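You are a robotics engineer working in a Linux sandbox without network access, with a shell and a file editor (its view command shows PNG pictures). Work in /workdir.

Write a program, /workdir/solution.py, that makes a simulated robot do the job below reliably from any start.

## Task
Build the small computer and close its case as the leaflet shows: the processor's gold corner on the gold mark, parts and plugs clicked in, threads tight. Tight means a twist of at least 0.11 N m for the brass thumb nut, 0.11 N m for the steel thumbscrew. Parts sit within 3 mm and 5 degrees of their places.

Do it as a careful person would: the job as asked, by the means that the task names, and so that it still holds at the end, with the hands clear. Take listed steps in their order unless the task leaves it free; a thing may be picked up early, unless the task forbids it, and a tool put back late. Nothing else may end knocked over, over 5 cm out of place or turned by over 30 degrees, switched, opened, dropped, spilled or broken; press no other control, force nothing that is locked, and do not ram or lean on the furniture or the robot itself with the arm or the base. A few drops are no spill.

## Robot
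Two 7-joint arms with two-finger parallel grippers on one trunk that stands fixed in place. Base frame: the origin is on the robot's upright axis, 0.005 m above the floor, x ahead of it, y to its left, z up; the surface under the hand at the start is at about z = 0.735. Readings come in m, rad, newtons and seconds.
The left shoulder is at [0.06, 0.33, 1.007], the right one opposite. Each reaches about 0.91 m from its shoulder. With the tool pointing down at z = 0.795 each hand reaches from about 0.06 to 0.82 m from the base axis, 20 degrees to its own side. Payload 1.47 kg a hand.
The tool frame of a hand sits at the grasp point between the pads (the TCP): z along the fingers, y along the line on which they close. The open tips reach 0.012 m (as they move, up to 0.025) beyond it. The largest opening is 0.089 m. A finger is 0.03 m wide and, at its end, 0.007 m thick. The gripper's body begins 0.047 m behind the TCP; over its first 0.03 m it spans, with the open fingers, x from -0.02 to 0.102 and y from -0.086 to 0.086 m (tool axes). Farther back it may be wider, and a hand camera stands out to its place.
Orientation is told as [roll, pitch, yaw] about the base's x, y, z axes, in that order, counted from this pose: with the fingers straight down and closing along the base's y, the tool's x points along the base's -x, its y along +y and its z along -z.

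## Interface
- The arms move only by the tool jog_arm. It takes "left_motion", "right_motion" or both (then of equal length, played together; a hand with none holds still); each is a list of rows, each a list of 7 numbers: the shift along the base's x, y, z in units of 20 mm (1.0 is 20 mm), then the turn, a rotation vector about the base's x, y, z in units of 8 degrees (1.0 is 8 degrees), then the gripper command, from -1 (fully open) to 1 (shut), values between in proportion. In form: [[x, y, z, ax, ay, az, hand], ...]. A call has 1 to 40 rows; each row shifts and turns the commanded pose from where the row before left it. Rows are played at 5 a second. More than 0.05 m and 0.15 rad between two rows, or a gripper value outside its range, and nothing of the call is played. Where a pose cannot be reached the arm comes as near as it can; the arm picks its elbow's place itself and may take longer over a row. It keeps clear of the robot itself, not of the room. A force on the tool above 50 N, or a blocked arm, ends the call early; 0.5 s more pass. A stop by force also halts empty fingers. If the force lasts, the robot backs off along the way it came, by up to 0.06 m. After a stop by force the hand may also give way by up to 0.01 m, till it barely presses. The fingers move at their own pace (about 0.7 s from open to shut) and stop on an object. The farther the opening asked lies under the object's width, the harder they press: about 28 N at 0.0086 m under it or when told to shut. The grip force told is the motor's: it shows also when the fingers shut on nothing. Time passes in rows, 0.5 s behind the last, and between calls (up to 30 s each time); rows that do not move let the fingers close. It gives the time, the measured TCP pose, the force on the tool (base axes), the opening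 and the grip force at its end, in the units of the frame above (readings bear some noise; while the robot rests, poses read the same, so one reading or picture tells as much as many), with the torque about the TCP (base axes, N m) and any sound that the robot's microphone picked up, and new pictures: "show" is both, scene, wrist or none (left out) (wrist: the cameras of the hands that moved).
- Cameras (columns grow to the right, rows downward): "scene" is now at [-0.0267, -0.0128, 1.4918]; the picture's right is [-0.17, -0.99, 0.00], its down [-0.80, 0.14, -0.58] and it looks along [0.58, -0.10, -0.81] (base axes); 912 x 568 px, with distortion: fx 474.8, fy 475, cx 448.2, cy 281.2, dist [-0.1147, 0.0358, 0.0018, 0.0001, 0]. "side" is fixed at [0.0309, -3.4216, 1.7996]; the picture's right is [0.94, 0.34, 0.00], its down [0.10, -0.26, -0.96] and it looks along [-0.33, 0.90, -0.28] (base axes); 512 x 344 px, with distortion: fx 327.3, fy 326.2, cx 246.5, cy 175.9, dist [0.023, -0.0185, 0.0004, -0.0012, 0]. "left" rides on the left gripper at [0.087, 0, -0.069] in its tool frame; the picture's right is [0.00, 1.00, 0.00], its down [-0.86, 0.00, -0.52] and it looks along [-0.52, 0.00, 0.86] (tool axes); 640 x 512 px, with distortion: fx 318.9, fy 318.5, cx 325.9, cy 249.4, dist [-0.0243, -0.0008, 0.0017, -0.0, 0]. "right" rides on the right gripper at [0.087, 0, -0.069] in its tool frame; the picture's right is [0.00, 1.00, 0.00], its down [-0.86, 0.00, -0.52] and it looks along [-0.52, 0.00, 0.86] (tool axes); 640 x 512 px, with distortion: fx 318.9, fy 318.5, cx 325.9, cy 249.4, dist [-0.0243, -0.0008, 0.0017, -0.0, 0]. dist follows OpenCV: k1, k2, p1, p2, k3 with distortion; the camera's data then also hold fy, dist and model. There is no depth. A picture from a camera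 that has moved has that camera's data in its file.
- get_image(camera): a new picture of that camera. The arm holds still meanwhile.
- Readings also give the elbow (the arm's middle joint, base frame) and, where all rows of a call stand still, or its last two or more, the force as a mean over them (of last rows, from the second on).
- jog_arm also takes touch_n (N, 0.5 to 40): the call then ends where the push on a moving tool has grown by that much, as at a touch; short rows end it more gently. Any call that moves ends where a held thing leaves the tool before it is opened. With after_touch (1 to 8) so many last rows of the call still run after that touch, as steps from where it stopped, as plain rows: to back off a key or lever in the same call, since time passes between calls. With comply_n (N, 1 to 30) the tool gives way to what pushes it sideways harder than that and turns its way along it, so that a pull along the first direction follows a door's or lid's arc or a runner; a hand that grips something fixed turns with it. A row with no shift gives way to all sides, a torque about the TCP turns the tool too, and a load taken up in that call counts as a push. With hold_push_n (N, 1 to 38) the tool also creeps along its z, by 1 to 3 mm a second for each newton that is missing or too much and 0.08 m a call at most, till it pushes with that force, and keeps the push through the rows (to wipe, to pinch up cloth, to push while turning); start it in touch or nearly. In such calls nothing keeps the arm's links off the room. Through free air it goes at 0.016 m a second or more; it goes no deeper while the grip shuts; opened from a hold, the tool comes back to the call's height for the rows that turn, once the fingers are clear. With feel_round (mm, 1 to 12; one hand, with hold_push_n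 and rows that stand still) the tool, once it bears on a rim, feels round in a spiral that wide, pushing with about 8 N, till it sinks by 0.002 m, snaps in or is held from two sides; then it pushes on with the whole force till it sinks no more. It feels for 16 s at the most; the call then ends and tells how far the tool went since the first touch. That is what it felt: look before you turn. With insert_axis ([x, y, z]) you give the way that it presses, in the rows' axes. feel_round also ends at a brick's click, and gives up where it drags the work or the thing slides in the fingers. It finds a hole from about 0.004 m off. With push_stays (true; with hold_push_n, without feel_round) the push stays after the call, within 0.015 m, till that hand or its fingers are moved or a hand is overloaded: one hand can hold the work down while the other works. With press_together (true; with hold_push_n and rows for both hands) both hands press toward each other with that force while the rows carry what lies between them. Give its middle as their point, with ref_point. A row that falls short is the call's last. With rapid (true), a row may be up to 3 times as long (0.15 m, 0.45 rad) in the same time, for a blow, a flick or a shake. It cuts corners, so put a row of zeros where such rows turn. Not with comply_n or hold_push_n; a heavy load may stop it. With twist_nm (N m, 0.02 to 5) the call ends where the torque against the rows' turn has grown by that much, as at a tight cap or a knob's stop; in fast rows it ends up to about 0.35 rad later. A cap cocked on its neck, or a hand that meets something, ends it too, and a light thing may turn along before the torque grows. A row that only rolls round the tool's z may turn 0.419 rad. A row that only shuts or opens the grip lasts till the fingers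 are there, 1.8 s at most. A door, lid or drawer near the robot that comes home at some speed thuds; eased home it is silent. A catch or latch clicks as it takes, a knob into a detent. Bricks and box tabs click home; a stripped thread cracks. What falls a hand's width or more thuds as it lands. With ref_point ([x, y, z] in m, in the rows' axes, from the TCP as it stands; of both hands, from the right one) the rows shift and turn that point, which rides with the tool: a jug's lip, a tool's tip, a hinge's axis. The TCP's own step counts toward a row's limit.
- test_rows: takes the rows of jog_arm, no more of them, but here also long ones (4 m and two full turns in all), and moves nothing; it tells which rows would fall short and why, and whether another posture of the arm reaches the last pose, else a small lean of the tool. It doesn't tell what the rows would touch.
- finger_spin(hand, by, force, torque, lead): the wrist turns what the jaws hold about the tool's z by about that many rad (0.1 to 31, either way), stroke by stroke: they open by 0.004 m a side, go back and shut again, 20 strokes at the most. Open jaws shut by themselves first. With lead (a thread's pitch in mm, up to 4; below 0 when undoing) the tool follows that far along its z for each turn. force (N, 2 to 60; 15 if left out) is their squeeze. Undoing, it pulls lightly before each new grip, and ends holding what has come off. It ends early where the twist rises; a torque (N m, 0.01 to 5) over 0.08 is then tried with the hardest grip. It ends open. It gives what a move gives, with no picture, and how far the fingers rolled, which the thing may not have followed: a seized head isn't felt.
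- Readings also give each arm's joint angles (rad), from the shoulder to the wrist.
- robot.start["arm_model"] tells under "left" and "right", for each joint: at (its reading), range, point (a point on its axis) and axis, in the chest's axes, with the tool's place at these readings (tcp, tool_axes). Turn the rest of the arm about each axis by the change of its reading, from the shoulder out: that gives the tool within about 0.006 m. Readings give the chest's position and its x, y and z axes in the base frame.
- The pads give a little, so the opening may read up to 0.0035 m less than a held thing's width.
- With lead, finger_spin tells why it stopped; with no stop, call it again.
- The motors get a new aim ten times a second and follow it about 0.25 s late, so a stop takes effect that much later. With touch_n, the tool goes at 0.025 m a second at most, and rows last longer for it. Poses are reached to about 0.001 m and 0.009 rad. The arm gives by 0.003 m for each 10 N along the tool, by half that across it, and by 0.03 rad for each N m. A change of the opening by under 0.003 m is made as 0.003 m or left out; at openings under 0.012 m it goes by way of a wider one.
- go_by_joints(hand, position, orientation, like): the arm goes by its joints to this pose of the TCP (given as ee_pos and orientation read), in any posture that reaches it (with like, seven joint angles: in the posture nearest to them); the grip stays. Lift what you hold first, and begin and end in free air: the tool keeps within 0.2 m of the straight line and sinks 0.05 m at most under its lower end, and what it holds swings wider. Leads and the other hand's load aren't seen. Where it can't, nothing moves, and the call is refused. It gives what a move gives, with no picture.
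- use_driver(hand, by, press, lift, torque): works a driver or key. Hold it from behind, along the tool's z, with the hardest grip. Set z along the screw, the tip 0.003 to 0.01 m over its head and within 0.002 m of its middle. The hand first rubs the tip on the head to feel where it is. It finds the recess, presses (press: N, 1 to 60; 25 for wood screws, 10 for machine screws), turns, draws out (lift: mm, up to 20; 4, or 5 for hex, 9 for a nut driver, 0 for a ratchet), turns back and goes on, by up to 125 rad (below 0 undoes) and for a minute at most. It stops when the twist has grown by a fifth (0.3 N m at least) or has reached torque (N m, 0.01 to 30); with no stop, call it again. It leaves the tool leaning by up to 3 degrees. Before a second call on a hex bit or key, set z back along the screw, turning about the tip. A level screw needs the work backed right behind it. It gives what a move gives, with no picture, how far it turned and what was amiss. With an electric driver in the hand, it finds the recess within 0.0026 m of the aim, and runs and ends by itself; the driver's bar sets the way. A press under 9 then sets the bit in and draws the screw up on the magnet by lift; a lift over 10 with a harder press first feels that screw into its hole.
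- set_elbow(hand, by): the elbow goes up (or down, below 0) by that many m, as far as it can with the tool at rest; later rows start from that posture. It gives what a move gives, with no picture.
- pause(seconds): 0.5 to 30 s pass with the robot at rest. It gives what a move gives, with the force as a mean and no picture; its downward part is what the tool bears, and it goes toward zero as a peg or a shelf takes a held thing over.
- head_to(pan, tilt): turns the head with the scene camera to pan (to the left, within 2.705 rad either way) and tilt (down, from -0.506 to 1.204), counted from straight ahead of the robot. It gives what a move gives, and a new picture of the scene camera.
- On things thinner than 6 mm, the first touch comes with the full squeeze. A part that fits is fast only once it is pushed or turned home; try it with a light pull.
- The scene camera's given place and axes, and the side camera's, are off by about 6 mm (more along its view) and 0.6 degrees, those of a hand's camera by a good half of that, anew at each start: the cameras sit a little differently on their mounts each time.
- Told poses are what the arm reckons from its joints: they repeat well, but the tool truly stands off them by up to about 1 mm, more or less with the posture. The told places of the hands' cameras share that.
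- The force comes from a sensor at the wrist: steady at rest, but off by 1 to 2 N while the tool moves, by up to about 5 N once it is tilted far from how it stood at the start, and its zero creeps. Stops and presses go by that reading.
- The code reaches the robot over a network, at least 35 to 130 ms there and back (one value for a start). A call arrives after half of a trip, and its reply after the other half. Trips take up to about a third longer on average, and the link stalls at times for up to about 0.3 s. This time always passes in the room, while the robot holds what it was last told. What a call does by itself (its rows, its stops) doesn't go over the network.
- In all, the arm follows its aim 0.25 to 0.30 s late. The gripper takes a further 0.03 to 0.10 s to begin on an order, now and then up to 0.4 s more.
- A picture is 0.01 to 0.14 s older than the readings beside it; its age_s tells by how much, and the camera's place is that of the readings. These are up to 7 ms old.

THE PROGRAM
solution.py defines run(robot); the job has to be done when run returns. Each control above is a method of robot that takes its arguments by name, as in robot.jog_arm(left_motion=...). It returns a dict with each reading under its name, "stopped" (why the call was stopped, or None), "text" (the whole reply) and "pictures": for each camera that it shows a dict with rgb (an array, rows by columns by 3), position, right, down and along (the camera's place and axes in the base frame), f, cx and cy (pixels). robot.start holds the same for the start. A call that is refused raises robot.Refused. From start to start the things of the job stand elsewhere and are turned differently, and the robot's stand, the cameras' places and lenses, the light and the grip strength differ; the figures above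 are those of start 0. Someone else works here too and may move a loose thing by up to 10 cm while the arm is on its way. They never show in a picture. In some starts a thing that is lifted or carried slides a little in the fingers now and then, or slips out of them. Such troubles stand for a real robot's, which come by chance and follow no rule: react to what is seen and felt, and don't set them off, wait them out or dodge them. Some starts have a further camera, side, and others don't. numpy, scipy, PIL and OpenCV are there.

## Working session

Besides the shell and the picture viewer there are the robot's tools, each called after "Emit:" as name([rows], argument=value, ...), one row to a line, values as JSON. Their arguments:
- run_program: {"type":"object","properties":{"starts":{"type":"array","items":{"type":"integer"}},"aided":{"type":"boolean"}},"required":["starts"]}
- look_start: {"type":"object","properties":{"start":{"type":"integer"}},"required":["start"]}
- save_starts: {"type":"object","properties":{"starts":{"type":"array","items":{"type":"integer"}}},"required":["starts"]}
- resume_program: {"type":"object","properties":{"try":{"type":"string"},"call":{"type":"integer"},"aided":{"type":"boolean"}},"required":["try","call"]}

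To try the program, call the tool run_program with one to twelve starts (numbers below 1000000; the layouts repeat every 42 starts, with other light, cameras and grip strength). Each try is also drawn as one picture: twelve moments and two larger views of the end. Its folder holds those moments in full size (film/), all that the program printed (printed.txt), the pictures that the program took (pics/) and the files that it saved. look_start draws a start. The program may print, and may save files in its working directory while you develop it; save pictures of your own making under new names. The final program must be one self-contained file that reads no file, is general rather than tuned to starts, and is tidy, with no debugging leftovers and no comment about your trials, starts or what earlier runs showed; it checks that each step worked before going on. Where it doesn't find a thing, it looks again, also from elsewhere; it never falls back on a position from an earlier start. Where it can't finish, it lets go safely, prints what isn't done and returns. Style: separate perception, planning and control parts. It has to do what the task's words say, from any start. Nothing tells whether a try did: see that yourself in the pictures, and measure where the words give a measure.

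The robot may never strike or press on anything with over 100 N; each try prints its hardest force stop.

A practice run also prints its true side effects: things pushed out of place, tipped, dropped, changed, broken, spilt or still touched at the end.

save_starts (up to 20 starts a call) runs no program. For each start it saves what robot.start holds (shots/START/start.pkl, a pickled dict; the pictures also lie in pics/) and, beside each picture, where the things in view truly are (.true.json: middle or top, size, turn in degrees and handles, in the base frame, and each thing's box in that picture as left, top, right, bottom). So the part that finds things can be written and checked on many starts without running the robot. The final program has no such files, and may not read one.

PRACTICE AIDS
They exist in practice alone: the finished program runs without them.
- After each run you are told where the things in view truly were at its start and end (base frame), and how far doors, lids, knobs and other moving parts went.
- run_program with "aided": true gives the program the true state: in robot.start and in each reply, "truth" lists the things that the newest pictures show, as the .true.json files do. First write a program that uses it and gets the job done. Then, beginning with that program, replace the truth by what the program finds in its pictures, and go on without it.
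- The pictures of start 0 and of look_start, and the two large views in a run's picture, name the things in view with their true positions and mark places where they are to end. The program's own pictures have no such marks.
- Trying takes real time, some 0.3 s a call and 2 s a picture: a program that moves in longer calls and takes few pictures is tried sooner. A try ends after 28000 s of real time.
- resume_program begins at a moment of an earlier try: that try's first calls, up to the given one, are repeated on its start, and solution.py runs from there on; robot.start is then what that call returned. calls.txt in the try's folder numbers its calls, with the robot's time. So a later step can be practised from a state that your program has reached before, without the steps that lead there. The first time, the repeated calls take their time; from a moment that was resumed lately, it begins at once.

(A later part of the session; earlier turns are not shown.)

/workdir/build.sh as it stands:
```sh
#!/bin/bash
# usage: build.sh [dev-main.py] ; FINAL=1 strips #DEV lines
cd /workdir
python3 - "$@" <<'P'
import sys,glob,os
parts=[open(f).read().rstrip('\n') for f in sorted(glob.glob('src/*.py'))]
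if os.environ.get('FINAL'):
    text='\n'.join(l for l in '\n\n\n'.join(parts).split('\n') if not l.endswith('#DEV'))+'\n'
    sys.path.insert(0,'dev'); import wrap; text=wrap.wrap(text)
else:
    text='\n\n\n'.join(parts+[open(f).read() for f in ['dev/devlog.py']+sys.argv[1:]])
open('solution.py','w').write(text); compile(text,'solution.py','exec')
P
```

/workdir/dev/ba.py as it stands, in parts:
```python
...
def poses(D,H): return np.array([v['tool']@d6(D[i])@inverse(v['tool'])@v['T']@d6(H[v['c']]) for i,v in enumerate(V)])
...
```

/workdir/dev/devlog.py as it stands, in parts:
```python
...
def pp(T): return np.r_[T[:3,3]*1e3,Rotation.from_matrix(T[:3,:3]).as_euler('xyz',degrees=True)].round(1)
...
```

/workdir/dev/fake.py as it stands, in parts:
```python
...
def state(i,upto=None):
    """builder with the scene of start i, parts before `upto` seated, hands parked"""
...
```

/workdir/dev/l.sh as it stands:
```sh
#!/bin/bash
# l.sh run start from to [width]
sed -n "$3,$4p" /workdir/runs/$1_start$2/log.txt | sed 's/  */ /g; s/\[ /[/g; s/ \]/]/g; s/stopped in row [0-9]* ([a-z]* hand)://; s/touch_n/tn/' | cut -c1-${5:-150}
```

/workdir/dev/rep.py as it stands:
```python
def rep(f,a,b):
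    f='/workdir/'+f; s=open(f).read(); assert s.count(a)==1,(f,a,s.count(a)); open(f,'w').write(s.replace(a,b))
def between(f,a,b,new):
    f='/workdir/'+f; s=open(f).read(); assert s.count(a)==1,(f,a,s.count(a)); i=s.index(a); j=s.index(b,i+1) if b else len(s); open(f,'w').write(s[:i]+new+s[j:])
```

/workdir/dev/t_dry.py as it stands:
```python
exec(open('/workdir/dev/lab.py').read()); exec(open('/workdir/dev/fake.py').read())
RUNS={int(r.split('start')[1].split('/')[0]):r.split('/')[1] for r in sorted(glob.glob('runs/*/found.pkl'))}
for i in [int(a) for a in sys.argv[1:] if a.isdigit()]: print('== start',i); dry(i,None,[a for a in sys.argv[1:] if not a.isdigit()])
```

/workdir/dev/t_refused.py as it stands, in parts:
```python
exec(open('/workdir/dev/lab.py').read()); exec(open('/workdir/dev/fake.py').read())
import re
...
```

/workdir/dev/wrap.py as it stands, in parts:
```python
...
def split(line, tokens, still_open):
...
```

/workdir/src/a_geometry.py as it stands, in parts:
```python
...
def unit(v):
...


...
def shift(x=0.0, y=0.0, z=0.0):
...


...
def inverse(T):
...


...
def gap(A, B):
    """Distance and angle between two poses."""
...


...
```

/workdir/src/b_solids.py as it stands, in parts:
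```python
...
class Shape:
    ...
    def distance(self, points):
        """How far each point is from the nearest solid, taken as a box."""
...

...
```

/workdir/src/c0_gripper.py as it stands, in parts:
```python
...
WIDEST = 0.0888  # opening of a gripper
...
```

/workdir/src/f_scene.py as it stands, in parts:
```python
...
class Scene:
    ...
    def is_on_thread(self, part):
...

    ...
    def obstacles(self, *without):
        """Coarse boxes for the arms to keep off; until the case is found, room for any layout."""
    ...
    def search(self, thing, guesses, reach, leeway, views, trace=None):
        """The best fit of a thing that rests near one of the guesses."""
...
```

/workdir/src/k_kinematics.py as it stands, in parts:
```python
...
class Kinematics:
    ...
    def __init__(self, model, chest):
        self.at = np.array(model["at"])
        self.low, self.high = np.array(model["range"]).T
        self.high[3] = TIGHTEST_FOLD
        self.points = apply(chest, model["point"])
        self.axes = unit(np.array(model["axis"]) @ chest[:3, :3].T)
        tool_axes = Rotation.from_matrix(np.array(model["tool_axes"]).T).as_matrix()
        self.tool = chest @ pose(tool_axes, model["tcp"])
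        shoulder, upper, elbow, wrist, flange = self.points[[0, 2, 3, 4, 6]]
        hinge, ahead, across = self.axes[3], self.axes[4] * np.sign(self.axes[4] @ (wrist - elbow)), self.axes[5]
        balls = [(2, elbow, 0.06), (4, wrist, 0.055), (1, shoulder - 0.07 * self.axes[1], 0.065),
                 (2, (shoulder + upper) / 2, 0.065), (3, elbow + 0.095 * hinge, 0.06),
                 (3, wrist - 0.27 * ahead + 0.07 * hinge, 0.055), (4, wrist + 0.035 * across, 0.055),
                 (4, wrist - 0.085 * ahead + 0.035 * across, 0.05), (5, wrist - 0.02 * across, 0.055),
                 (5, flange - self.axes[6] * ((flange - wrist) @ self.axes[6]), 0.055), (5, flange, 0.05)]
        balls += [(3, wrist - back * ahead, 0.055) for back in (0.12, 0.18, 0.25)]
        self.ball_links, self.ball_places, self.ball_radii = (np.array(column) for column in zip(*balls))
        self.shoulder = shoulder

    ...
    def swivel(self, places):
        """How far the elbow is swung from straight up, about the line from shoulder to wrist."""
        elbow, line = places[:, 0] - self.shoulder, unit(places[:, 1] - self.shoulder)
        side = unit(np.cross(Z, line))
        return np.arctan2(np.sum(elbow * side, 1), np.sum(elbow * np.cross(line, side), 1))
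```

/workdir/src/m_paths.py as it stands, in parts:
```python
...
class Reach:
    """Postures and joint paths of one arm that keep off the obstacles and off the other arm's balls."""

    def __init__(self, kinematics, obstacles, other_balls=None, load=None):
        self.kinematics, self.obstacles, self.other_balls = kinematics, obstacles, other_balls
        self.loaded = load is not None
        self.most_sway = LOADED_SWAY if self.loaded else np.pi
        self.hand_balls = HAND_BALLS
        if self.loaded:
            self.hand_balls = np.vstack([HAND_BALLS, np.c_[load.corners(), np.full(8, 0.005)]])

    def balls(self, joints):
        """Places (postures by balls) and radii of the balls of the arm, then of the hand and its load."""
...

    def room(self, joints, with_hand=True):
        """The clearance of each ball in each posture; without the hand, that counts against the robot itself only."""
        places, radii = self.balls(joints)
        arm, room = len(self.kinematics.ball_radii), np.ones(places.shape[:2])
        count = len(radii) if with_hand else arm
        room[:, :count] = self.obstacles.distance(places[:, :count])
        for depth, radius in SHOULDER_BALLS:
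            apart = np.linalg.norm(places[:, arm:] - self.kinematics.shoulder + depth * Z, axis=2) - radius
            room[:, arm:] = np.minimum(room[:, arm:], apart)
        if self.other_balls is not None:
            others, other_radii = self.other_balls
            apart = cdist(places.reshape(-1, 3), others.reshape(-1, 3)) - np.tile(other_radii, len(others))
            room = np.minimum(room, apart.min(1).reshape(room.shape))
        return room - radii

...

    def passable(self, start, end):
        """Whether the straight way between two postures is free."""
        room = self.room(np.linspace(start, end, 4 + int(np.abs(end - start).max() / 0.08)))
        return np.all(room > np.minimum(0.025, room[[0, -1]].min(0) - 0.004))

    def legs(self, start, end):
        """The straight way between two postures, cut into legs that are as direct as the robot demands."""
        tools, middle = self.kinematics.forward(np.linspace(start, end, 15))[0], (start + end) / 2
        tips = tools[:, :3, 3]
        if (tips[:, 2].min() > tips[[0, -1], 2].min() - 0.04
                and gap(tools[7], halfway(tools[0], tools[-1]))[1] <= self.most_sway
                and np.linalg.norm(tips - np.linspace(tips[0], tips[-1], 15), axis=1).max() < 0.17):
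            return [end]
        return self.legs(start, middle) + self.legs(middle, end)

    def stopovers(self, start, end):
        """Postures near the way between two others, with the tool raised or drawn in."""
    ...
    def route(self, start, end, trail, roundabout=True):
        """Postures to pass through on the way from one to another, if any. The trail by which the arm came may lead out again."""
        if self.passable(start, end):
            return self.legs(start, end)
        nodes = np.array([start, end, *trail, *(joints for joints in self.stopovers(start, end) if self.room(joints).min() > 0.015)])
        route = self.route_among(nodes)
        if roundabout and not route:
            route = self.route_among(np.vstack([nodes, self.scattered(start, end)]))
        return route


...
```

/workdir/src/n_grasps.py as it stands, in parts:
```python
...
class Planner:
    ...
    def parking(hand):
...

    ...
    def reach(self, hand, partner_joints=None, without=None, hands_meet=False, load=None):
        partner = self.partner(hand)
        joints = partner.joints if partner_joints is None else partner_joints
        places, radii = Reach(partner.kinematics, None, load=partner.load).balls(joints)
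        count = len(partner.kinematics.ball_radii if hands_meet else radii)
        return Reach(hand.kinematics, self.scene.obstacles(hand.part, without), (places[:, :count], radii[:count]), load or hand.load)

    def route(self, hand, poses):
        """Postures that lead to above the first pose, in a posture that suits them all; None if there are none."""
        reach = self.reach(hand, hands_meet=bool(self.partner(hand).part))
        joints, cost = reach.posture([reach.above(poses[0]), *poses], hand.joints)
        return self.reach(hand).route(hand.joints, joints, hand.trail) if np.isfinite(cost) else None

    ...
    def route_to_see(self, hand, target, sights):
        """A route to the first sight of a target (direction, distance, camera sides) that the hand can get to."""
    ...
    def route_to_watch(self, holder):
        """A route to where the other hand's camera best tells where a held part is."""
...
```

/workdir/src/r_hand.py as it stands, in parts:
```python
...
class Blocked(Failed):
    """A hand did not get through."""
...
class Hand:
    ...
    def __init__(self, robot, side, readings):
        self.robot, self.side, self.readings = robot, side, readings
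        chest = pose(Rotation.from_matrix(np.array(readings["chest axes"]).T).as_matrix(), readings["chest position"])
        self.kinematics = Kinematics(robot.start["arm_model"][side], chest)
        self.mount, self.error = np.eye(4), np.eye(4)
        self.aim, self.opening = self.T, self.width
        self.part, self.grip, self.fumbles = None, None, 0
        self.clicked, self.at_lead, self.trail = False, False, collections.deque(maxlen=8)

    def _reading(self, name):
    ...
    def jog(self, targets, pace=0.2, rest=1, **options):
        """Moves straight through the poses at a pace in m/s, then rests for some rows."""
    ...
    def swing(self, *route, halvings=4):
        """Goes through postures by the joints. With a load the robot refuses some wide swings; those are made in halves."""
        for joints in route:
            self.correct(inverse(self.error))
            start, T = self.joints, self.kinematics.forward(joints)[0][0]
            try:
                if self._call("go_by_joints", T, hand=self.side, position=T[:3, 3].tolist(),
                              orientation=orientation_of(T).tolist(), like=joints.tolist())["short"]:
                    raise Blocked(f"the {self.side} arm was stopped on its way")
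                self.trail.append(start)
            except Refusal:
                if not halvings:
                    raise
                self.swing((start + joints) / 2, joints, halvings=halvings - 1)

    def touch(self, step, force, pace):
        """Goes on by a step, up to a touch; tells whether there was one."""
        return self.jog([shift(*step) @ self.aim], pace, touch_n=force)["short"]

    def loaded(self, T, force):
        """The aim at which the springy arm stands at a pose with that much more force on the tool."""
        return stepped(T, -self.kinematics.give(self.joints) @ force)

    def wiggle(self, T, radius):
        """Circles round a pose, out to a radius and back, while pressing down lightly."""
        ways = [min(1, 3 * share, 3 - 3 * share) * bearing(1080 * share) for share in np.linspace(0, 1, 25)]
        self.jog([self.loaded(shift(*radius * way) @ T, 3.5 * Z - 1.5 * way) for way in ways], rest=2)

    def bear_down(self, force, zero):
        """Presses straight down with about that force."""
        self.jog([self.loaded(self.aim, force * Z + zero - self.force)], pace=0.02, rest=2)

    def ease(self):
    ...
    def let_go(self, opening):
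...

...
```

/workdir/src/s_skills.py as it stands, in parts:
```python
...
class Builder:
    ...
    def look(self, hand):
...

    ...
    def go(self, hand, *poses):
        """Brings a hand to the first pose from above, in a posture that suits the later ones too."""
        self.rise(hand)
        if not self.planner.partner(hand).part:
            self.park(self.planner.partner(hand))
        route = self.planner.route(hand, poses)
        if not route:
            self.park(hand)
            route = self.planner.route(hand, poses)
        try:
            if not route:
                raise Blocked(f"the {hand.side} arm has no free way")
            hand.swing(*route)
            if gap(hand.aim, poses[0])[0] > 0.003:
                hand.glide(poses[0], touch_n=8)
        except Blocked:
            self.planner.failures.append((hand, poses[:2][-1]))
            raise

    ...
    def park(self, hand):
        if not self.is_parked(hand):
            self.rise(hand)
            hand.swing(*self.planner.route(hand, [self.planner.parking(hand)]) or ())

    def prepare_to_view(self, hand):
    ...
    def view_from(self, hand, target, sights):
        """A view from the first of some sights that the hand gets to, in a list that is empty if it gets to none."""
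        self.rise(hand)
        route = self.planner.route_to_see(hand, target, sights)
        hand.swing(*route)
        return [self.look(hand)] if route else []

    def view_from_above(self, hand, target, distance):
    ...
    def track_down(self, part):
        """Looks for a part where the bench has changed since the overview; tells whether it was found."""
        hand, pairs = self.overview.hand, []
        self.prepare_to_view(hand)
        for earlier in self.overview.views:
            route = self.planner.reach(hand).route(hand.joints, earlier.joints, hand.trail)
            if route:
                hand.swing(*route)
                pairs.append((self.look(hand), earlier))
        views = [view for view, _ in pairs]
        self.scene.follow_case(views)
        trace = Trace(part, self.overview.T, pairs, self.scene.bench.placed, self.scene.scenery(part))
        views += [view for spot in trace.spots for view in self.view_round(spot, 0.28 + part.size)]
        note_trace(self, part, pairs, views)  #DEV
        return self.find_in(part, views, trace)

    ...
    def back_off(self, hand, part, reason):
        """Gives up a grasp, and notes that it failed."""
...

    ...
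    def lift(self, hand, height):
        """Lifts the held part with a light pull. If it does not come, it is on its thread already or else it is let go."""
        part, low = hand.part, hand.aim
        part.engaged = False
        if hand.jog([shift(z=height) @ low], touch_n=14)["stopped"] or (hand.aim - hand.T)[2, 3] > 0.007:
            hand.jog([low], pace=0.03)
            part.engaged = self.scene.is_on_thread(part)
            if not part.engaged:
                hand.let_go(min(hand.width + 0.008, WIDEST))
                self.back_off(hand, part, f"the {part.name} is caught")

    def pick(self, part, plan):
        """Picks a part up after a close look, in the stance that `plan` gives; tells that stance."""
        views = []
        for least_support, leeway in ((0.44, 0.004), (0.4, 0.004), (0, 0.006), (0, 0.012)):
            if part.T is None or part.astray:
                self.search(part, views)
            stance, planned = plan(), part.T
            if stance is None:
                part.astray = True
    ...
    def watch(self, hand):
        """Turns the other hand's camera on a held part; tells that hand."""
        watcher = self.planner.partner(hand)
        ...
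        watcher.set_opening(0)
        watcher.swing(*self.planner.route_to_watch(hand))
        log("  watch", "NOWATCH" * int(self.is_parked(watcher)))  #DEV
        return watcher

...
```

```bash
cd /workdir; cat > dev/t_upper.py <<'E'
exec(open('/workdir/dev/lab.py').read()); exec(open('/workdir/dev/fake.py').read())
import re
log=lambda *a:None
B,S,P,p=state(145); H={h.side[0].upper():h for h in B.hands}
rows=[]
for f in sorted(glob.glob('/workdir/runs/03[135]*/log.txt')):
    q={}; part=''
    for i,l in enumerate(open(f)):
        if l.startswith('PART'): part=l[5:l.index('cpu')]
        m=re.search(r" ([LR]) go_ .* q \[(.*?)\]$",l.strip('\n'))
        if not m: continue
        s=m.group(1); q[s]=np.array(m.group(2).split(),float); o='LR'[s=='L']
        if o not in q: continue
        a,ra=Reach(H[s].kinematics,None).balls(q[s]); b,rb=Reach(H[o].kinematics,None).balls(q[o])
        D=(cdist(a[0],b[0])-ra[:,None]-rb)
        U=[0,2,3,4]; d=D[:,U]; k=np.unravel_index(d.argmin(),d.shape)
        rows.append((d.min(),k[0],U[k[1]],f.split('/')[3],i,part,s))
rows.sort(); print(len(rows),[(t,sum(r[0]<t for r in rows)) for t in (.04,.06,.08,.1,.12,.15)])
for r in rows[:45]: print('%.0f'%(r[0]*1e3),*r[1:])
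E
OMP_NUM_THREADS=1 python3 dev/t_upper.py
```

```text
12597 [(0.04, 57), (0.06, 138), (0.08, 231), (0.1, 323), (0.12, 434), (0.15, 687)]
20 16 2 031_start108 1284 rear disk  R
21 16 2 035_start143 193 rear thumb nut  R
21 16 2 031_start111 643 heat sink  R
22 16 2 031_start101 399 front thumb nut  R
24 9 0 035_start138 100 processor  R
25 9 0 035_start136 101 processor  R
25 16 2 031_start108 1297 rear disk  R
26 16 2 031_start107 112 processor  R
26 16 2 031_start111 187 rear thumb nut  R
26 16 2 031_start107 156 cooler  R
27 16 2 033_start112 374 front thumb nut  R
28 9 0 033_start133 585 clock cell  R
28 16 2 031_start110 984 heat sink  R
28 16 2 035_start135 190 rear thumb nut  R
29 16 2 031_start106 621 heat sink  R
30 9 0 031_start107 645 heat sink  R
30 9 0 035_start135 1281 middle disk  R
30 16 2 033_start129 112 processor  R
31 9 4 033_start127 1690 right thumbscrew  L
31 16 2 033_start129 649 heat sink  R
32 6 4 035_start141 654 heat sink  L
32 16 2 035_start142 106 processor  R
32 16 2 031_start100 101 processor  R
33 9 0 035_start144 697 heat sink  R
33 16 2 033_start113 383 front thumb nut  R
33 16 2 031_start103 1024 case fan  R
33 16 2 031_start100 580 clock cell  R
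33 9 4 035_start137 370 front thumb nut  L
34 9 0 031_start106 362 front thumb nut  R
34 16 2 035_start142 567 clock cell  R
34 16 2 033_start112 566 clock cell  R
34 9 0 031_start102 616 heat sink  R
34 9 2 033_start112 850 sound card  R
35 16 2 031_start104 1043 case fan  R
35 16 2 033_start114 608 clock cell  R
35 9 0 035_start144 189 rear thumb nut  R
35 9 0 031_start102 183 rear thumb nut  R
35 20 2 035_start135 193 rear thumb nut  R
36 9 0 033_start129 402 front thumb nut  R
36 6 4 031_start107 234 rear thumb nut  L
36 9 2 031_start108 990 network card  R
36 6 4 031_start107 244 rear thumb nut  L
36 9 0 035_start144 99 processor  R
37 9 0 033_start112 101 processor  R
37 9 3 033_start128 583 clock cell  R
```

```bash
cd /workdir; grep -n "TRUNK" src/*.py | cut -c1-300; cat > dev/t_upper.py <<'E'
exec(open('/workdir/dev/lab.py').read()); exec(open('/workdir/dev/fake.py').read())
import re
log=lambda *a:None
B,S,P,p=state(145); H={h.side[0].upper():h for h in B.hands}
np.set_printoptions(precision=3,suppress=True,linewidth=200)
def arr(s): return np.array([float(x) for x in re.split(r'[ ,]+',s.strip())])
for f,i in (('033_start132',2018),('033_start132',2064),('035_start145',248),('035_start145',299)):
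    l=open('/workdir/runs/%s/log.txt'%f).read().split('\n')[i]
    m=re.search(r"'like': array\(\[(.*?)\]\)\} \[(.*?)\] \[(.*?)\]",l); q,ql,qr=map(arr,m.groups())
    a,ra=Reach(H['L'].kinematics,None).balls(ql); b,rb=Reach(H['R'].kinematics,None).balls(qr)
    print(f,l.split()[1],q,ql,qr)
    print(' L',{k:a[0][k] for k in (0,1,6,9,10,20,21)}); print(' R',{k:b[0][k] for k in (0,1,2,3,4,5)})
print(H['R'].kinematics.points,H['R'].kinematics.axes,H['R'].kinematics.at)
E
OMP_NUM_THREADS=1 python3 dev/t_upper.py | sed 's/array//g'
```

```text
src/c1_shapes.py:99:TRUNK = Shape.of(box((-100, 200), 940, (700, 745), DARK), box((-160, 0), 150, (700, 1560), DARK))
src/f_scene.py:65:            return Shape.join([TRUNK, *walls, unknown])
src/f_scene.py:66:        boxes = [TRUNK, WALLS.at(self.bench.T), CASE_BULK.at(self.case.T)]
src/f_scene.py:267:                                 Shape.join([self.scenery(self.bench), TRUNK]), 12).T
src/f_scene.py:280:        hiding = Shape.join([TRUNK, self.scenery(part, self.bench)[1:]])
033_start132 left [ 1.06  0.28  0.5   1.95 -1.24  1.79  0.6 ] [ 1.117  0.183  0.407  1.993 -1.14   1.735  0.667] [-0.206 -0.394 -0.058  1.96  -0.023  1.576 -0.258]
 L {0: ([0.085, 0.23 , 1.286]), 1: ([ 0.093, -0.097,  1.16 ]), 6: ([ 0.111, -0.114,  1.186]), 9: ([ 0.105, -0.156,  1.114]), 10: ([ 0.188, -0.116,  1.083]), 20: ([ 0.239, -0.092,  1.064]), 21: ([ 0.285, -0.174,  1.058])}
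 R {0: ([-0.004, -0.32 ,  1.298]), 1: ([ 0.327, -0.409,  1.377]), 2: ([ 0.045, -0.399,  1.007]), 3: ([ 0.005, -0.318,  1.142]), 4: ([ 0.021, -0.228,  1.3  ]), 5: ([ 0.084, -0.272,  1.377])}
033_start132 left [ 0.74  0.54  0.86  1.78 -1.22  1.68  0.51] [ 0.717  0.478  0.822  1.773 -1.126  1.628  0.588] [-0.206 -0.394 -0.059  1.96  -0.023  1.576 -0.258]
 L {0: ([0.16 , 0.192, 1.251]), 1: ([ 0.153, -0.144,  1.147]), 6: ([ 0.178, -0.158,  1.168]), 9: ([ 0.149, -0.209,  1.108]), 10: ([ 0.218, -0.176,  1.047]), 20: ([ 0.26 , -0.156,  1.01 ]), 21: ([ 0.298, -0.241,  0.995])}
 R {0: ([-0.004, -0.32 ,  1.298]), 1: ([ 0.327, -0.41 ,  1.377]), 2: ([ 0.045, -0.399,  1.007]), 3: ([ 0.005, -0.318,  1.142]), 4: ([ 0.021, -0.228,  1.3  ]), 5: ([ 0.084, -0.273,  1.377])}
035_start145 left [ 0.96  0.58  0.64  1.94 -1.18  1.69 -1.03] [ 1.012  0.559  0.552  1.948 -1.162  1.649 -1.189] [ 0.262  0.4    0.426  1.977 -0.236  0.81  -0.75 ]
 L {0: ([0.139, 0.152, 1.232]), 1: ([ 0.102, -0.133,  1.029]), 6: ([ 0.123, -0.156,  1.045]), 9: ([ 0.095, -0.181,  0.971]), 10: ([ 0.172, -0.141,  0.928]), 20: ([ 0.219, -0.116,  0.901]), 21: ([ 0.17 , -0.078,  0.831])}
 R {0: ([ 0.207, -0.268,  1.258]), 1: ([ 0.426, -0.062,  1.077]), 2: ([ 0.078, -0.398,  1.007]), 3: ([ 0.115, -0.315,  1.142]), 4: ([ 0.15 , -0.194,  1.274]), 5: ([ 0.249, -0.149,  1.274])}
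035_start145 right [ 0.18  0.21  0.39  1.93 -0.15  1.04 -0.73] [ 1.012  0.559  0.552  1.948 -1.162  1.648 -1.19 ] [ 0.204  0.25   0.426  1.937 -0.154  0.99  -0.761]
 L {0: ([0.139, 0.152, 1.232]), 1: ([ 0.102, -0.133,  1.029]), 6: ([ 0.123, -0.156,  1.045]), 9: ([ 0.095, -0.181,  0.971]), 10: ([ 0.172, -0.141,  0.928]), 20: ([ 0.219, -0.116,  0.901]), 21: ([ 0.17 , -0.078,  0.831])}
 R {0: ([ 0.172, -0.285,  1.279]), 1: ([ 0.431, -0.084,  1.152]), 2: ([ 0.074, -0.399,  1.007]), 3: ([ 0.095, -0.323,  1.149]), 4: ([ 0.117, -0.208,  1.289]), 5: ([ 0.217, -0.17 ,  1.31 ])}
[[ 0.06  -0.33   1.007]
 [ 0.06  -0.33   1.007]
 [-0.01  -0.473  1.253]
 [ 0.034 -0.455  1.276]
 [ 0.337 -0.277  1.294]
 [ 0.337 -0.277  1.294]
 [ 0.399 -0.234  1.198]] [[ 0.     0.     1.   ]
 [-0.899  0.438  0.   ]
 [-0.237 -0.487  0.841]
 [-0.494  0.806  0.328]
 [ 0.812  0.562 -0.157]
 [-0.568  0.823  0.001]
 [ 0.     0.001 -1.   ]] [ 1.118 -0.572 -0.649  2.212 -0.337  1.412 -2.537]
```

```bash
cd /workdir; dev/l.sh 035 142 100 112 200; dev/l.sh 035 143 188 196 200
```

```text
 pick right 1 cost 0.05 width 38.0 open 55.9 [337.4 128.6 777.5 -180. 0. -7.7]
 #59 t=144.3 L jog p [416.2 30.3 837.1] err [0. 0. 0.2] F [-0.3 0.1 -0.1] w 0.0 
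 #60 t=147.9 L go_ p [399.5 340.1 1130.2] err [-0.4 0.1 0.2] F [-0.2 -0.2 0.1] w 0.0 q [-0.12 -0.44 0.06 2. 0.02 1.59 -0.05]
 #61 t=150.0 R go_ p [293.6 -166.7 1088.7] err [-0.1 0.6 0.] F [0.2 -0.4 -0.2] w 0.0 q [0.83 -0.94 0.01 2.52 -0.3 1.29 0.87]
 #63 t=151.8 R go_ p [429.1 -18.5 1088.5] err [0.4 0.3 -0.2] F [0.3 -0.1 -0.5] w 0.0 q [0.68 -0.21 0.13 2.02 -0.3 1.07 0.92]
 #65 t=153.1 R go_ p [428.4 134.9 1087.9] err [-0.3 0.7 -0.7] F [0.2 0.1 0.1] w 0.0 q [0.95 0.21 0.09 1.52 -0.38 1.22 1.13]
 #67 t=154.7 R go_ p [417.6 -5.4 1128.3] err [0. -0.8 -0.1] F [-0.3 0.1 -0.3] w 0.0 q [0.84 -0.2 0.02 1.9 -0.31 1.19 0.95]
 #68 t=157.1 R go_ p [224.2 240.9 1067.7] err [1. -0.8 -0.3] F [0.3 -0.3 -0.1] w 0.0 q [0.78 0.12 0.68 1.81 -0.67 0.93 0.84]
 anchor 0.70 1211 [-0.17 -0.19 0.14 -0.02 0.19 0.13] 0.62 1515 [-0.46 -0.1 0.22 -0.14 -0.04 -0.08] 0.63 1577 [-0.45 -0. -0.29 -0.02 0.11 -0.03] 0.65 1260 [0.19 0.26 -1.17 -0.06 0.07 -0.03]
 #70 t=159.4 R jog p [222.8 242.1 1067.6] err [-0.4 0.4 -0.4] F [0.4 -0.4 -0.1] w 56.0 
 #71 t=160.9 R go_ p [337.5 128.9 833.3] err [0.1 0.3 0.8] F [0.3 -0.4 -0.2] w 56.0 q [0.9 0.38 0.14 1.95 -0.07 0.81 1.22]
 follow tray near 0.49 far 0.50 c 0.74 n 390 moved [0.06 -0.4 0. -0. -0. 0.09]
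 follow processor near 0.45 far 0.45 c 0.71 n 261 moved [-0.01 -0.09 -0.15 -0. 0.02 -0.31]
 #127 t=248.7 R jog p [453.2 38.2 857.4] err [-0.3 0.5 -0.8] F [0.3 -0.3 -0.1] w 69.6 
 #128 t=249.8 R jog p [453.3 38.2 858.1] err [-0.2 0.5 -0.1] F [0.4 -0.1 -0.3] w 0.0 
 #129 t=254.7 R go_ p [251.3 -118.9 1086.7] err [-0.1 0.2 -0.3] F [-0.1 0.2 0.1] w 0.0 q [1. -0.87 0.08 2.48 -0.3 1.34 1.1]
 #131 t=257.1 R go_ p [386.7 29.3 1087.2] err [0.3 -0.1 0.2] F [0.3 0.1 0.3] w 0.0 q [0.89 -0.17 0.08 1.98 -0.35 1.13 1.09]
 #133 t=259.1 R go_ p [404.7 141.9 1087.4] err [-0.6 0. 0.4] F [0.5 0. -0.3] w 0.0 {'UNLIKE': [0.15, -0.0, -0.15, -0.0, 0.01, 0.0, -0.0]} q [0.91 0.05 0.04 1.78 -0.04 0.91 0.1]
 #135 t=260.5 R go_ p [321.9 88.2 1087.7] err [-1.2 -0.4 -0.3] F [0.4 -0.2 0.2] w 0.0 q [0.81 -0.22 0.27 2.05 -0.21 0.98 0.23]
 #136 t=262.1 R go_ p [180.1 289.3 1066.6] err [-0.8 -0.5 0.2] F [0. -0.2 -0.5] w 0.0 q [0.77 0.38 0.94 1.58 -0.92 1.16 1.01]
 anchor 0.75 1105 [0.17 0.57 -0.35 0.05 0.04 0.02] 0.75 1471 [0.32 0.55 0.42 -0.05 -0.05 -0.02] 0.77 1332 [-0.15 1.06 0.25 -0.06 0.01 -0.04] 0.75 1070 [0.72 1.39 -0.77 -0.06 -0.06 0.04]
 #138 t=263.8 R jog p [180.3 289.3 1066.7] err [-0.6 -0.5 0.3] F [0.3 0. -0.4] w 26.0 
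```

```bash
cd /workdir; grep -n "places\[\|ball_" src/*.py | grep -v "^src/k_kin" | cut -c1-170; cat > /tmp/e.py <<'E'
exec(open('/workdir/dev/rep.py').read())
K='src/k_kinematics.py'
rep(K,"""        balls = [(2, elbow, 0.06), (4, wrist, 0.055), (1, shoulder - 0.07 * self.axes[1], 0.065),
                 (2, (shoulder + upper) / 2, 0.065),""","""        balls = [(0, shoulder + 0.07 * self.axes[1], 0.08), (1, shoulder - 0.07 * self.axes[1], 0.065),
                 (2, elbow, 0.06), (4, wrist, 0.055),
                 (2, (shoulder + upper) / 2, 0.065),""")
rep(K,"places[:, 0] - self.shoulder, unit(places[:, 1] - self.shoulder)","places[:, 2] - self.shoulder, unit(places[:, 3] - self.shoulder)")
M='src/m_paths.py'
rep(M,"""other_balls=None, load=None):
        self.kinematics, self.obstacles, self.other_balls = kinematics, obstacles, other_balls
""","""other_balls=None, load=None, refusals=()):
        self.kinematics, self.obstacles, self.other_balls = kinematics, obstacles, other_balls
        self.refusals = np.reshape(refusals, (-1, 7))
""")
rep(M,"        room[:, :count] = self.obstacles.distance(places[:, :count])\n","        room[:, 2:count] = self.obstacles.distance(places[:, 2:count])  # the shoulder's two balls stay where they are\n")
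between(M,"    def passable(self","    def legs(",'''    def passable(self, start, end):
        """Whether the straight way between two postures is free, and keeps off those that the robot has refused."""
        way = np.linspace(start, end, 4 + int(np.abs(end - start).max() / 0.08))
        room, apart = self.room(way), cdist(way, self.refusals)
        return np.all(room > np.minimum(0.025, room[[0, -1]].min(0) - 0.004)) and np.all(apart >= np.minimum(0.5, apart[0]))

''')
rep(M,"""        nodes = np.array([start, end, *trail, *(joints for joints in self.stopovers(start, end) if self.room(joints).min() > 0.015)])
""","""        nodes = np.array([start, end, *(joints for joints in trail if self.room(joints).min() > 0.005),
                          *(joints for joints in self.stopovers(start, end) if self.room(joints).min() > 0.015)])
""")
rep('src/n_grasps.py',"(places[:, :count], radii[:count]), load or hand.load)","(places[:, :count], radii[:count]), load or hand.load, hand.refusals)")
H='src/r_hand.py'
rep(H,"""        self.clicked, self.at_lead, self.trail = False, False, collections.deque(maxlen=8)
""","""        self.clicked, self.at_lead = False, False
        self.trail, self.refusals = collections.deque(maxlen=8), []
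""")
rep(H,"""                if not halvings:
                    raise
                self.swing((start + joints) / 2, joints, halvings=halvings - 1)
""",'''                if not halvings:
                    self.refusals.append(start + 0.3 * unit(joints - start))
                    raise
                self.swing((start + joints) / 2, joints, halvings=halvings - 1)

    def travel(self, plan):
        """Takes the route that `plan` gives, and a new one from where the robot refuses it. Tells whether there was one."""
        self.refusals = []
        while route := plan():
            try:
                self.swing(*route)
                return True
            except Refusal:
                if len(self.refusals) > 4:
                    raise
        return False
''')
rep(H,"""        self.jog([self.loaded(self.aim, force * Z + zero - self.force)], pace=0.02, rest=2)
""","""        if self.jog([self.loaded(self.aim, force * Z + zero - self.force)], pace=0.02, rest=2)["stopped"] and not self.clicked:
            raise Blocked(f"the {self.side} hand was jolted as it pressed")
""")
S='src/s_skills.py'
between(S,"        route = self.planner.route(hand, poses)\n        if not route:\n            self.park(hand)","            if gap(hand.aim, poses[0])[0] > 0.003:",'''        plan = functools.partial(self.planner.route, hand, poses)
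        try:
            if not hand.travel(plan):
                self.park(hand)
                if not hand.travel(plan):
                    raise Blocked(f"the {hand.side} arm has no free way")
''')
rep(S,"            hand.swing(*self.planner.route(hand, [self.planner.parking(hand)]) or ())\n","            hand.travel(lambda: self.planner.route(hand, [self.planner.parking(hand)]))\n")
rep(S,"""        route = self.planner.route_to_see(hand, target, sights)
        hand.swing(*route)
        return [self.look(hand)] if route else []
""","""        return [self.look(hand)] if hand.travel(lambda: self.planner.route_to_see(hand, target, sights)) else []
""")
rep(S,"""            route = self.planner.reach(hand).route(hand.joints, earlier.joints, hand.trail)
            if route:
                hand.swing(*route)
""","""            if hand.travel(functools.partial(self.planner.route_to, hand, earlier.joints)):
""")
rep(S,"        watcher.swing(*self.planner.route_to_watch(hand))\n","        watcher.travel(lambda: self.planner.route_to_watch(hand))\n")
between(S,"        part.engaged = False\n        if hand.jog([shift(z=height)","    def pick(self",'''        part.engaged = False
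        for _ in range(2):
            if not hand.jog([shift(z=height) @ low], touch_n=14)["stopped"] and (hand.aim - hand.T)[2, 3] < 0.007:
                return
            hand.jog([low], pace=0.03)
            part.engaged = self.scene.is_on_thread(part)
            if part.engaged:
                return
        hand.let_go(min(hand.width + 0.008, WIDEST))
        self.back_off(hand, part, f"the {part.name} is caught")

''')
N='src/n_grasps.py'
rep(N,'''    def route(self, hand, poses):
''','''    def route_to(self, hand, joints):
        return self.reach(hand).route(hand.joints, joints, hand.trail)

    def route(self, hand, poses):
''')
rep(N,"return self.reach(hand).route(hand.joints, joints, hand.trail) if np.isfinite(cost) else None","return self.route_to(hand, joints) if np.isfinite(cost) else None")
E
python3 /tmp/e.py && python3 --version && ./build.sh dev/full.py && cat dev/dry.sh; grep -n "def unit" -A4 src/a_geometry.py
```

```text
src/d_vision.py:190:        step = np.linalg.solve(information, weighted @ places[rows, nearest] - offset)
src/m_paths.py:25:                np.r_[self.kinematics.ball_radii, self.hand_balls[:, 3]])
src/m_paths.py:30:        arm, room = len(self.kinematics.ball_radii), np.ones(places.shape[:2])
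src/m_paths.py:32:        room[:, :count] = self.obstacles.distance(places[:, :count])
src/m_paths.py:34:            apart = np.linalg.norm(places[:, arm:] - self.kinematics.shoulder + depth * Z, axis=2) - radius
src/n_grasps.py:146:        count = len(partner.kinematics.ball_radii if hands_meet else radii)
src/n_grasps.py:147:        return Reach(hand.kinematics, self.scene.obstacles(hand.part, without), (places[:, :count], radii[:count]), load or hand.load)
Python 3.13.15
#!/bin/bash
cd /workdir; export OMP_NUM_THREADS=1 OPENBLAS_NUM_THREADS=1
python3 dev/t_dry.py "$@" 2>&1 | tee /tmp/dry_$1.out | grep -vE "^      #|over seat|down\?|clicked|pressed|started|centre by|RESULT|watch $|FELT|top at|cpu" | sed 's/\[[^]]*\]//g' | tr -d '\n' | sed 's/PART/\n/g; s/== /\n==/g; s/  */ /g' | grep -E "==|pick|FAILED|GAVEUP" | cut -c1-${W:-400}
32:def unit(v):
33-    return v / np.maximum(np.linalg.norm(v, axis=-1, keepdims=True), 1e-12)
34-
35-
36-def wrap(angle):
```

```bash
cd /workdir; cat dev/fake.py | head -70 | cut -c1-220; (time W=260 dev/dry.sh 145) 2>&1 | tail -32
```

```text
class Fake:
    """kinematic stand-in"""
    class Refused(Exception): pass
    def __init__(s,i):
        s.start=pickle.load(open(f'/workdir/shots/{i}/start.pkl' if i<12 else f'/workdir/known/{i}_start.pkl','rb')); s.d=dict(s.start,stopped=None); s.d.pop('arm_model'); s.d['pictures']=pickle.load(open('/workdir/shots
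    def go_by_joints(s,hand,position,orientation,like): s.d.update({hand+'_ee_pos':position,hand+'_orientation':orientation,hand+'_joint angles':like}); s.d['time']+=2.5; s.d['stopped']=None; return dict(s.d)
    def jog_arm(s,**k):
        far={}
        for side,h in s.H.items():
            T=h.T
            for r in k.get(side+'_motion',[]):
                T=pose((turn(np.array(r[3:6])*8*DEG)@T)[:3,:3],T[:3,3]+np.array(r[:3])*.02); s.d[side+'_width']=max((1-r[6])*WIDEST/2,s.w.get(side,0)); s.d['time']+=.2
            if side+'_motion' in k:
                Q=h.kinematics.postures(T)
                while not len(Q): T=stepped(T,0.2*step_between(T,h.T)); Q=h.kinematics.postures(T); far['out of reach']=1
                q=Q[np.abs(Q-h.joints).max(1).argmin()]
                s.go_by_joints(side,T[:3,3],Rotation.from_matrix((T@TOOL_DOWN)[:3,:3]).as_euler('xyz'),q); s.d['time']-=2
        s.last=str(k.keys()); return dict(s.d,stopped='twist' if 'twist_nm' in k else None,**far)
    last=''; w={}
    def finger_spin(s,**k): return dict(s.d,stopped='torque asked')
    def get_image(s,camera): return s.d
def dry(i,run,only=()):
    global save_view,ATTEMPTS
    save_view=lambda *a:None; ATTEMPTS=4
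    R=Fake(i); B=Builder(R); S=B.scene; F=pickle.load(open(f'/workdir/known/{i}.pkl','rb'))[1]
    def fc(v): S.case.T=F[0]; S.bench.T=F[1]; S.leaflet.T=F[0]@shift(.18,.33); return True
    def ff(v):
        log('views',len(v))
        for t,T in zip(S.things,F): t.T=T
        return True
    S.find_case=fc; S.calibrate=lambda *v:True; S.orient=lambda *a:None; S.find_fixtures=ff; B.track_down=lambda p:False; S.find=lambda p,v,t=None:setattr(p,'astray',False) or 1; S.follow=lambda *a,**k:True; S.anchor=lam
    g=B.grasp
    def grasp(st,p,*a): R.w[st.hand.side]=st.grip.width; return g(st,p,*a)
    B.grasp=grasp; S.settle=lambda *a:None; sd=B.screw_down; B.screw_down=lambda *a:sd(*a) or True; ph=B.press_home; B.press_home=lambda p:ph(p) or B.planner.pressing(p) is not None
    def pr(h,*a): h.clicked=True; return 0
    B.press=pr; B.start_thread=lambda h:None; ld=B.lay_down
    def lay(h):
        p=h.part; ld(h); m=apply(p.T,p.middle); r=min((flat_pose(0,0,S.level,a*DEG)@r for r in p.rests for a in range(0,360,5)),key=lambda T:min(gap(T@w,p.T)[1] for w in p.twins)); p.T=shift(*(m-apply(r,p.middle))[:2])@r
    B.lay_down=lay
    B.survey()
    for p in S.parts:
        t=time.time(); log('PART',p.name)
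        try:
            if not only or any(o in p.name for o in only): persist(B.install,p)
        except Exception as e: log('GAVEUP',p.name,e if isinstance(e,Failed) else traceback.format_exc())
        for h in B.hands: h.part=None
        p.T=S.case.T@p.seat; p.seated=True; p.home=('case',p.seat); log('  cpu %.1f'%(time.time()-t))
    log('calls',NCALL[0],'time',R.d['time']); return B
def state(i,upto=None):
    """builder with the scene of start i, parts before `upto` seated, hands parked"""
    global save_view
    save_view=lambda *a:None
    R=Fake(i); B=Builder(R); S=B.scene
    for t,T in zip(S.things,pickle.load(open(f'/workdir/known/{i}.pkl','rb'))[1]): t.T=T
    for h in B.hands: h.swing(B.planner.parked[h])
    for p in S.parts:
        if upto is None or upto in p.name: return B,S,B.planner,p
        p.T=S.case.T@p.seat; p.seated=True; p.home=('case',p.seat)
==start 145views 18
 processor pick right 0 cost 0.06 width 38.0 open 55.9 anchor 0.12 1823 0.12 1823 0.12 1823 0.12 1823 swept , 0.17)]search case (0.66 s0.68 c0.66 p0.00 n6240 ) anchor 0.68 1747 0.68 1747 0.68 1747 0.68 1747 seat cost 0.02 open 55.9 
 cooler pick right 1 cost 0.07 width 58.0 open 75.9 anchor 0.68 1747 0.68 1747 0.68 1747 0.68 1747 seat cost 0.03 open 75.9 
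 rear thumb nut pick left 5 cost 3.67 width 8.0 open 25.9 anchor 0.62 1250 0.62 1250 0.61 1226 0.62 1250 hand over 1 cost 3.48 + 0.66 seat cost 0.73 open 35.9 stroke 1 True turned 1.60 F M stroke 2 True turned 1.60 F M stroke 3 True turned 1.60 F M stroke 4 Tr
 front thumb nut pick right 10 cost 7.67 width 8.0 open 14.2 anchor 0.68 1571 0.68 1571 0.68 1571 0.68 1571 hand over 1 cost 3.61 + 0.65 seat cost 0.72 open 35.9 stroke 1 True turned 1.60 F M stroke 2 True turned 1.60 F M stroke 3 True turned 1.60 F M stroke 4
 clock cell pick left 0 cost 0.06 width 3.2 open 21.1 anchor 0.62 1238 0.62 1238 0.62 1238 0.00 0 seat cost 0.03 open 21.1 
 heat sink pick left 3 cost 2.33 width 32.0 open 49.9 anchor 0.62 1234 0.62 1234 0.62 1234 0.62 1234 seat cost 0.03 open 49.9 
 left memory module pick left 1 cost 1.48 width 6.8 open 24.7 anchor 0.61 1192 0.61 1192 0.61 1192 0.61 1192 seat cost 1.44 open 13.0 
 right memory module pick left 0 cost 1.51 width 6.8 open 24.7 anchor 0.60 1165 0.60 1165 0.60 1165 0.60 1165 seat cost 1.43 open 13.0 
 sound card pick left 1 cost 0.12 width 1.6 open 19.5 anchor 0.60 1134 0.60 1134 0.60 1134 0.60 1134 seat cost 0.10 open 19.5 
 network card pick left 1 cost 0.12 width 1.6 open 19.5 anchor 0.60 1131 0.60 1131 0.60 1131 0.60 1131 seat cost 0.10 open 19.5 
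 case fan pick right 9 cost 3.97 width 60.0 open 77.9 anchor 0.68 685 0.67 1374 0.67 1374 0.67 1374 hand over 1 cost 4.01 + 0.71 seat cost 1.17 open 68.8 
 data plug pick right 6 cost 6.78 width 15.7 open 19.9 anchor 0.66 1347 0.66 1347 0.66 1347 0.66 1347 hand over 1 cost 3.97 + 0.74 seat cost 0.64 open 17.1 
 power plug pick right 6 cost 7.51 width 29.3 open 42.0 anchor 0.66 1335 0.66 1335 0.66 1335 0.66 1335 hand over 0 cost 5.01 + 1.46 seat cost 1.40 open 16.8 
 rear disk pick left 5 cost 0.77 width 7.0 open 24.9 anchor 0.60 1073 0.60 1073 0.60 1073 0.60 1073 seat cost 0.04 open 24.9 
 middle disk pick left 0 cost 0.54 width 7.0 open 24.9 anchor 0.60 1040 0.60 1040 0.60 1040 0.60 1040 seat cost 0.22 open 19.7 
 front disk pick left 0 cost 0.26 width 7.0 open 24.9 anchor 0.60 1004 0.60 1004 0.60 1004 0.60 1004 seat cost 0.22 open 19.7 
 hoodFAILED Failed: the fingers have no room to take the left thumbscrewFAILED Failed: the fingers have no room to take the left thumbscrew pick right 0 cost 1.01 width 17.4 open 35.3 seat cost 0.16 open 35.3 
 left thumbscrewFAILED Failed: the fingers have no room to take the left thumbscrewFAILED Failed: the fingers have no room to take the left thumbscrewFAILED Failed: the fingers have no room to take the left thumbscrewFAILED Failed: the fingers have no room to 
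 right thumbscrew pick left 17 cost 4.53 width 3.5 open 21.4 anchor 0.16 1748 0.16 1748 0.16 1748 swept , 0.14)]search case (0.08 s0.09 c0.51 p0.00 n5121 ) hand over 1 cost 3.54 + 0.85 seat cost 0.79 open 35.9 wiggled 0.6 wiggled 1.2 stroke 1 True turned 1.60 

real	3m16.695s
user	3m15.483s
sys	0m1.152s
```

```bash
cd /workdir; cat > /tmp/t.py <<'E'
exec(open('/workdir/dev/lab.py').read()); exec(open('/workdir/dev/fake.py').read())
log=lambda *a:None
for i in (145,103,19):
    B,S,P,p=state(i,'hood')
    for s in S.parts[-2:]:
        print(i,s.name,None if s.T is None else (pp(s.T),pp(inverse(S.case.T)@s.T)))
E
OMP_NUM_THREADS=1 python3 /tmp/t.py; grep -n "thumbscrew" runs/035_start145/log.txt | cut -c1-250 | head; ls runs/035_start145 | grep -v "^v_\|^f_"; grep -n "thumbscrew" runs/031_start103/log.txt | cut -c1-250 | head
```

```text
145 left thumbscrew (array([ 602.8, -172.4,  738.8,   49.2,   90. ,    0. ]), array([ 165.2, -110.2,    9. ,  -42.5,   90. ,  -91.6]))
145 right thumbscrew (array([ 238.5, -314. ,  738.8,  129.8,   90. ,    0. ]), array([-199.1, -251.9,    9. ,   38.2,   90. ,  -91.6]))
103 left thumbscrew (array([ 604.5, -173.6,  739.5,   49.9,   90. ,    0. ]), array([ 166.3, -111.2,    9. , -104.1,   90. , -154. ]))
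103 right thumbscrew (array([ 239.7, -314.9,  739.2,  134.3,   90. ,    0. ]), array([-198.5, -252.6,    9. ,  -19.7,   90. , -154. ]))
19 left thumbscrew (array([ 602.8, -173.8,  738.6,   49.6,   90. ,    0. ]), array([ 164.9, -110.7,    8.9,  177.7,   90. ,  128.2]))
19 right thumbscrew (array([ 239.5, -315.4,  738.6,  136. ,   90. ,    0. ]), array([-198.3, -252.7,    9. ,  -95.8,   90. ,  128.2]))
93:search left thumbscrew (0.56 s0.50 c0.82 p0.00 n180 [ 610. -181.  739.]) (0.49 s0.46 c0.75 p0.00 n174 [ 231. -322.  739.]) (0.28 s0.36 c0.47 p0.00 n210 [233.  30. 739.])
95:search left thumbscrew (0.42 s0.40 c0.75 p0.00 n163 [ 231. -325.  737.]) (0.37 s0.33 c0.83 p0.00 n138 [ 612. -188.  737.]) (0.09 s0.30 c0.34 p0.00 n202 [229.  24. 737.])
96:    settle left thumbscrew 0.50 0.52 [ 0.01  0.06  0.02  0.17  0.   -0.  ] [-0.13  0.03  0.12  0.07  2.11  0.  ]
99:search right thumbscrew (0.49 s0.46 c0.75 p0.00 n174 [ 231. -322.  739.]) (0.28 s0.36 c0.47 p0.00 n210 [233.  30. 739.]) (0.11 s0.14 c0.50 p0.00 n137 [411. 233. 739.])
101:search right thumbscrew (0.42 s0.40 c0.75 p0.00 n163 [ 231. -325.  737.]) (0.18 s0.20 c0.58 p0.00 n88 [686.  38. 737.]) (0.09 s0.30 c0.34 p0.00 n202 [229.  24. 737.])
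103:search right thumbscrew (0.28 s0.27 c0.74 p0.00 n173 [ 227. -326.  741.]) (0.22 s0.30 c0.43 p0.00 n238 [233.  28. 741.])
104:    settle right thumbscrew 0.47 0.49 [ 0.01 -0.06 -0.05 -0.31 -0.   -0.  ] [ 0.45  1.66  0.25  3.71  0.03 -0.  ]
cal.pkl
calls.txt
film
film.png
found.pkl
known.pkl
known_start.pkl
log.txt
pics
printed.txt
solution.py
90:search left thumbscrew (0.53 s0.51 c0.75 p0.00 n176 [ 612. -182.  740.]) (0.29 s0.32 c0.58 p0.00 n215 [233.  25. 739.]) (0.15 s0.16 c0.63 p0.00 n129 [411. 232. 740.])
92:search left thumbscrew (0.43 s0.42 c0.73 p0.00 n132 [ 613. -189.  738.]) (0.28 s0.33 c0.56 p0.00 n149 [ 238. -326.  737.]) (0.09 s0.30 c0.39 p0.00 n197 [228.  24. 738.])
93:    settle left thumbscrew 0.51 0.53 [-0.01  0.07  0.13  0.4   0.   -0.  ] [-0.38  0.04  0.07  0.02 -1.19  0.  ]
96:search right thumbscrew (0.54 s0.52 c0.74 p0.00 n176 [ 232. -323.  739.]) (0.29 s0.32 c0.58 p0.00 n215 [233.  25. 739.]) (0.15 s0.16 c0.63 p0.00 n129 [411. 232. 740.])
98:search right thumbscrew (0.28 s0.33 c0.56 p0.00 n149 [ 238. -326.  737.]) (0.19 s0.20 c0.64 p0.00 n204 [276. 141. 738.]) (0.09 s0.30 c0.39 p0.00 n197 [228.  24. 738.])
99:    settle right thumbscrew 0.53 0.53 [ 0.01 -0.14  0.03 -0.15  0.   -0.  ] [ 0.85  0.03  0.19 -0.53  0.18  0.  ]
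1499:PART left thumbscrew cpu 282
1510:    follow left thumbscrew near 0.64 far 0.65 c 0.75 n 154 moved [-1.18  0.33  0.07 -0.   -0.    3.24]
1515:    follow left thumbscrew near 0.34 far 0.38 c 0.70 n 192 moved [ 2.72  0.3   1.92 -0.04 -1.62  0.06]
1526:    follow left thumbscrew near 0.72 far 0.73 c 0.62 n 190 moved [ 2.11  0.23 -0.5  -0.04  4.82 -0.07]<sys>:0: UserWarning: Gimbal lock detected. Setting third angle to zero since it is not possible to uniquely determine all angles.
<sys>:0: UserWarning: Gimbal lock detected. Setting third angle to zero since it is not possible to uniquely determine all angles.
<sys>:0: UserWarning: Gimbal lock detected. Setting third angle to zero since it is not possible to uniquely determine all angles.
```

```bash
cd /workdir; grep -n "^PART hood\|^PART left thumb\|^PART right thumb\|draw case\|nudge\|FAILED\|set aside" runs/031_start103/log.txt | cut -c1-160 | tail -12; dev/l.sh 031 103 1499 1503 200; grep -n "^PART hood\|^PART left thumb\|draw case\|nudge\|FAILED\|set aside\|GAVEUP" /tmp/dry_145.out | cut -c1-160 | tail -20; grep -n "def is_behind_case" -A6 src/f_scene.py
```

```text
756:FAILED <run_path>.Failed: it slipped out of the fingers
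775:  nudge left [582.4 332.  770.  180.    0.   88.1] [44.98 -1.46  0.  ]
782:FAILED <run_path>.Failed: the fingers have no room to take the right memory module
1421:PART hood cpu 180
1463:FAILED <run_path>.Failed: the hood did not go into its seat
1464:PART hood cpu 277
1499:PART left thumbscrew cpu 282
1687:PART right thumbscrew cpu 310
PART left thumbscrew cpu 282
 pick right 20 cost 8.51 width 3.5 open 9.7 [605.9 -162.2 758.4 156. -0. -49.9]
 #1155 t=2078.4 R jog p [429.3 -51.8 939.4] err [-0.5 0.1 0.5] F [0.7 0.1 1.4] w 29.1 
 #1156 t=2079.6 R jog p [429.4 -51.7 939.5] err [-0.4 0.2 0.6] F [0.9 0.1 1.4] w 0.0 
 #1157 t=2081.5 R go_ p [405.1 -346.7 1082.3] err [-0.2 -0.1 -0.5] F [1. 0.1 1.8] w 0.0 q [-0.05 -0.79 -0.01 2.5 0.02 1.03 -0.06]
1274:PART hood
1275:FAILED Failed: the fingers have no room to take the left thumbscrew
1281:FAILED Failed: the fingers have no room to take the left thumbscrew
1306:PART left thumbscrew
1312:FAILED Failed: the fingers have no room to take the left thumbscrew
1316:FAILED Failed: the fingers have no room to take the left thumbscrew
1320:FAILED Failed: the fingers have no room to take the left thumbscrew
1324:FAILED Failed: the fingers have no room to take the left thumbscrew
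1325:GAVEUP left thumbscrew the fingers have no room to take the left thumbscrew
35:    def is_behind_case(self, part):
36-        x, y, _ = apply(inverse(self.case.T) @ part.T, part.middle)
37-        return x > 0.118 and abs(y) < 0.2
38-
39-    def nearest_place(self, part):
40-        """Of the poses in the case that seat a part, the one nearest to how it stands."""
41-        return min((part.seat @ twin for twin in part.twins), key=lambda place: gap(self.case.T @ place, part.T)[1])
```

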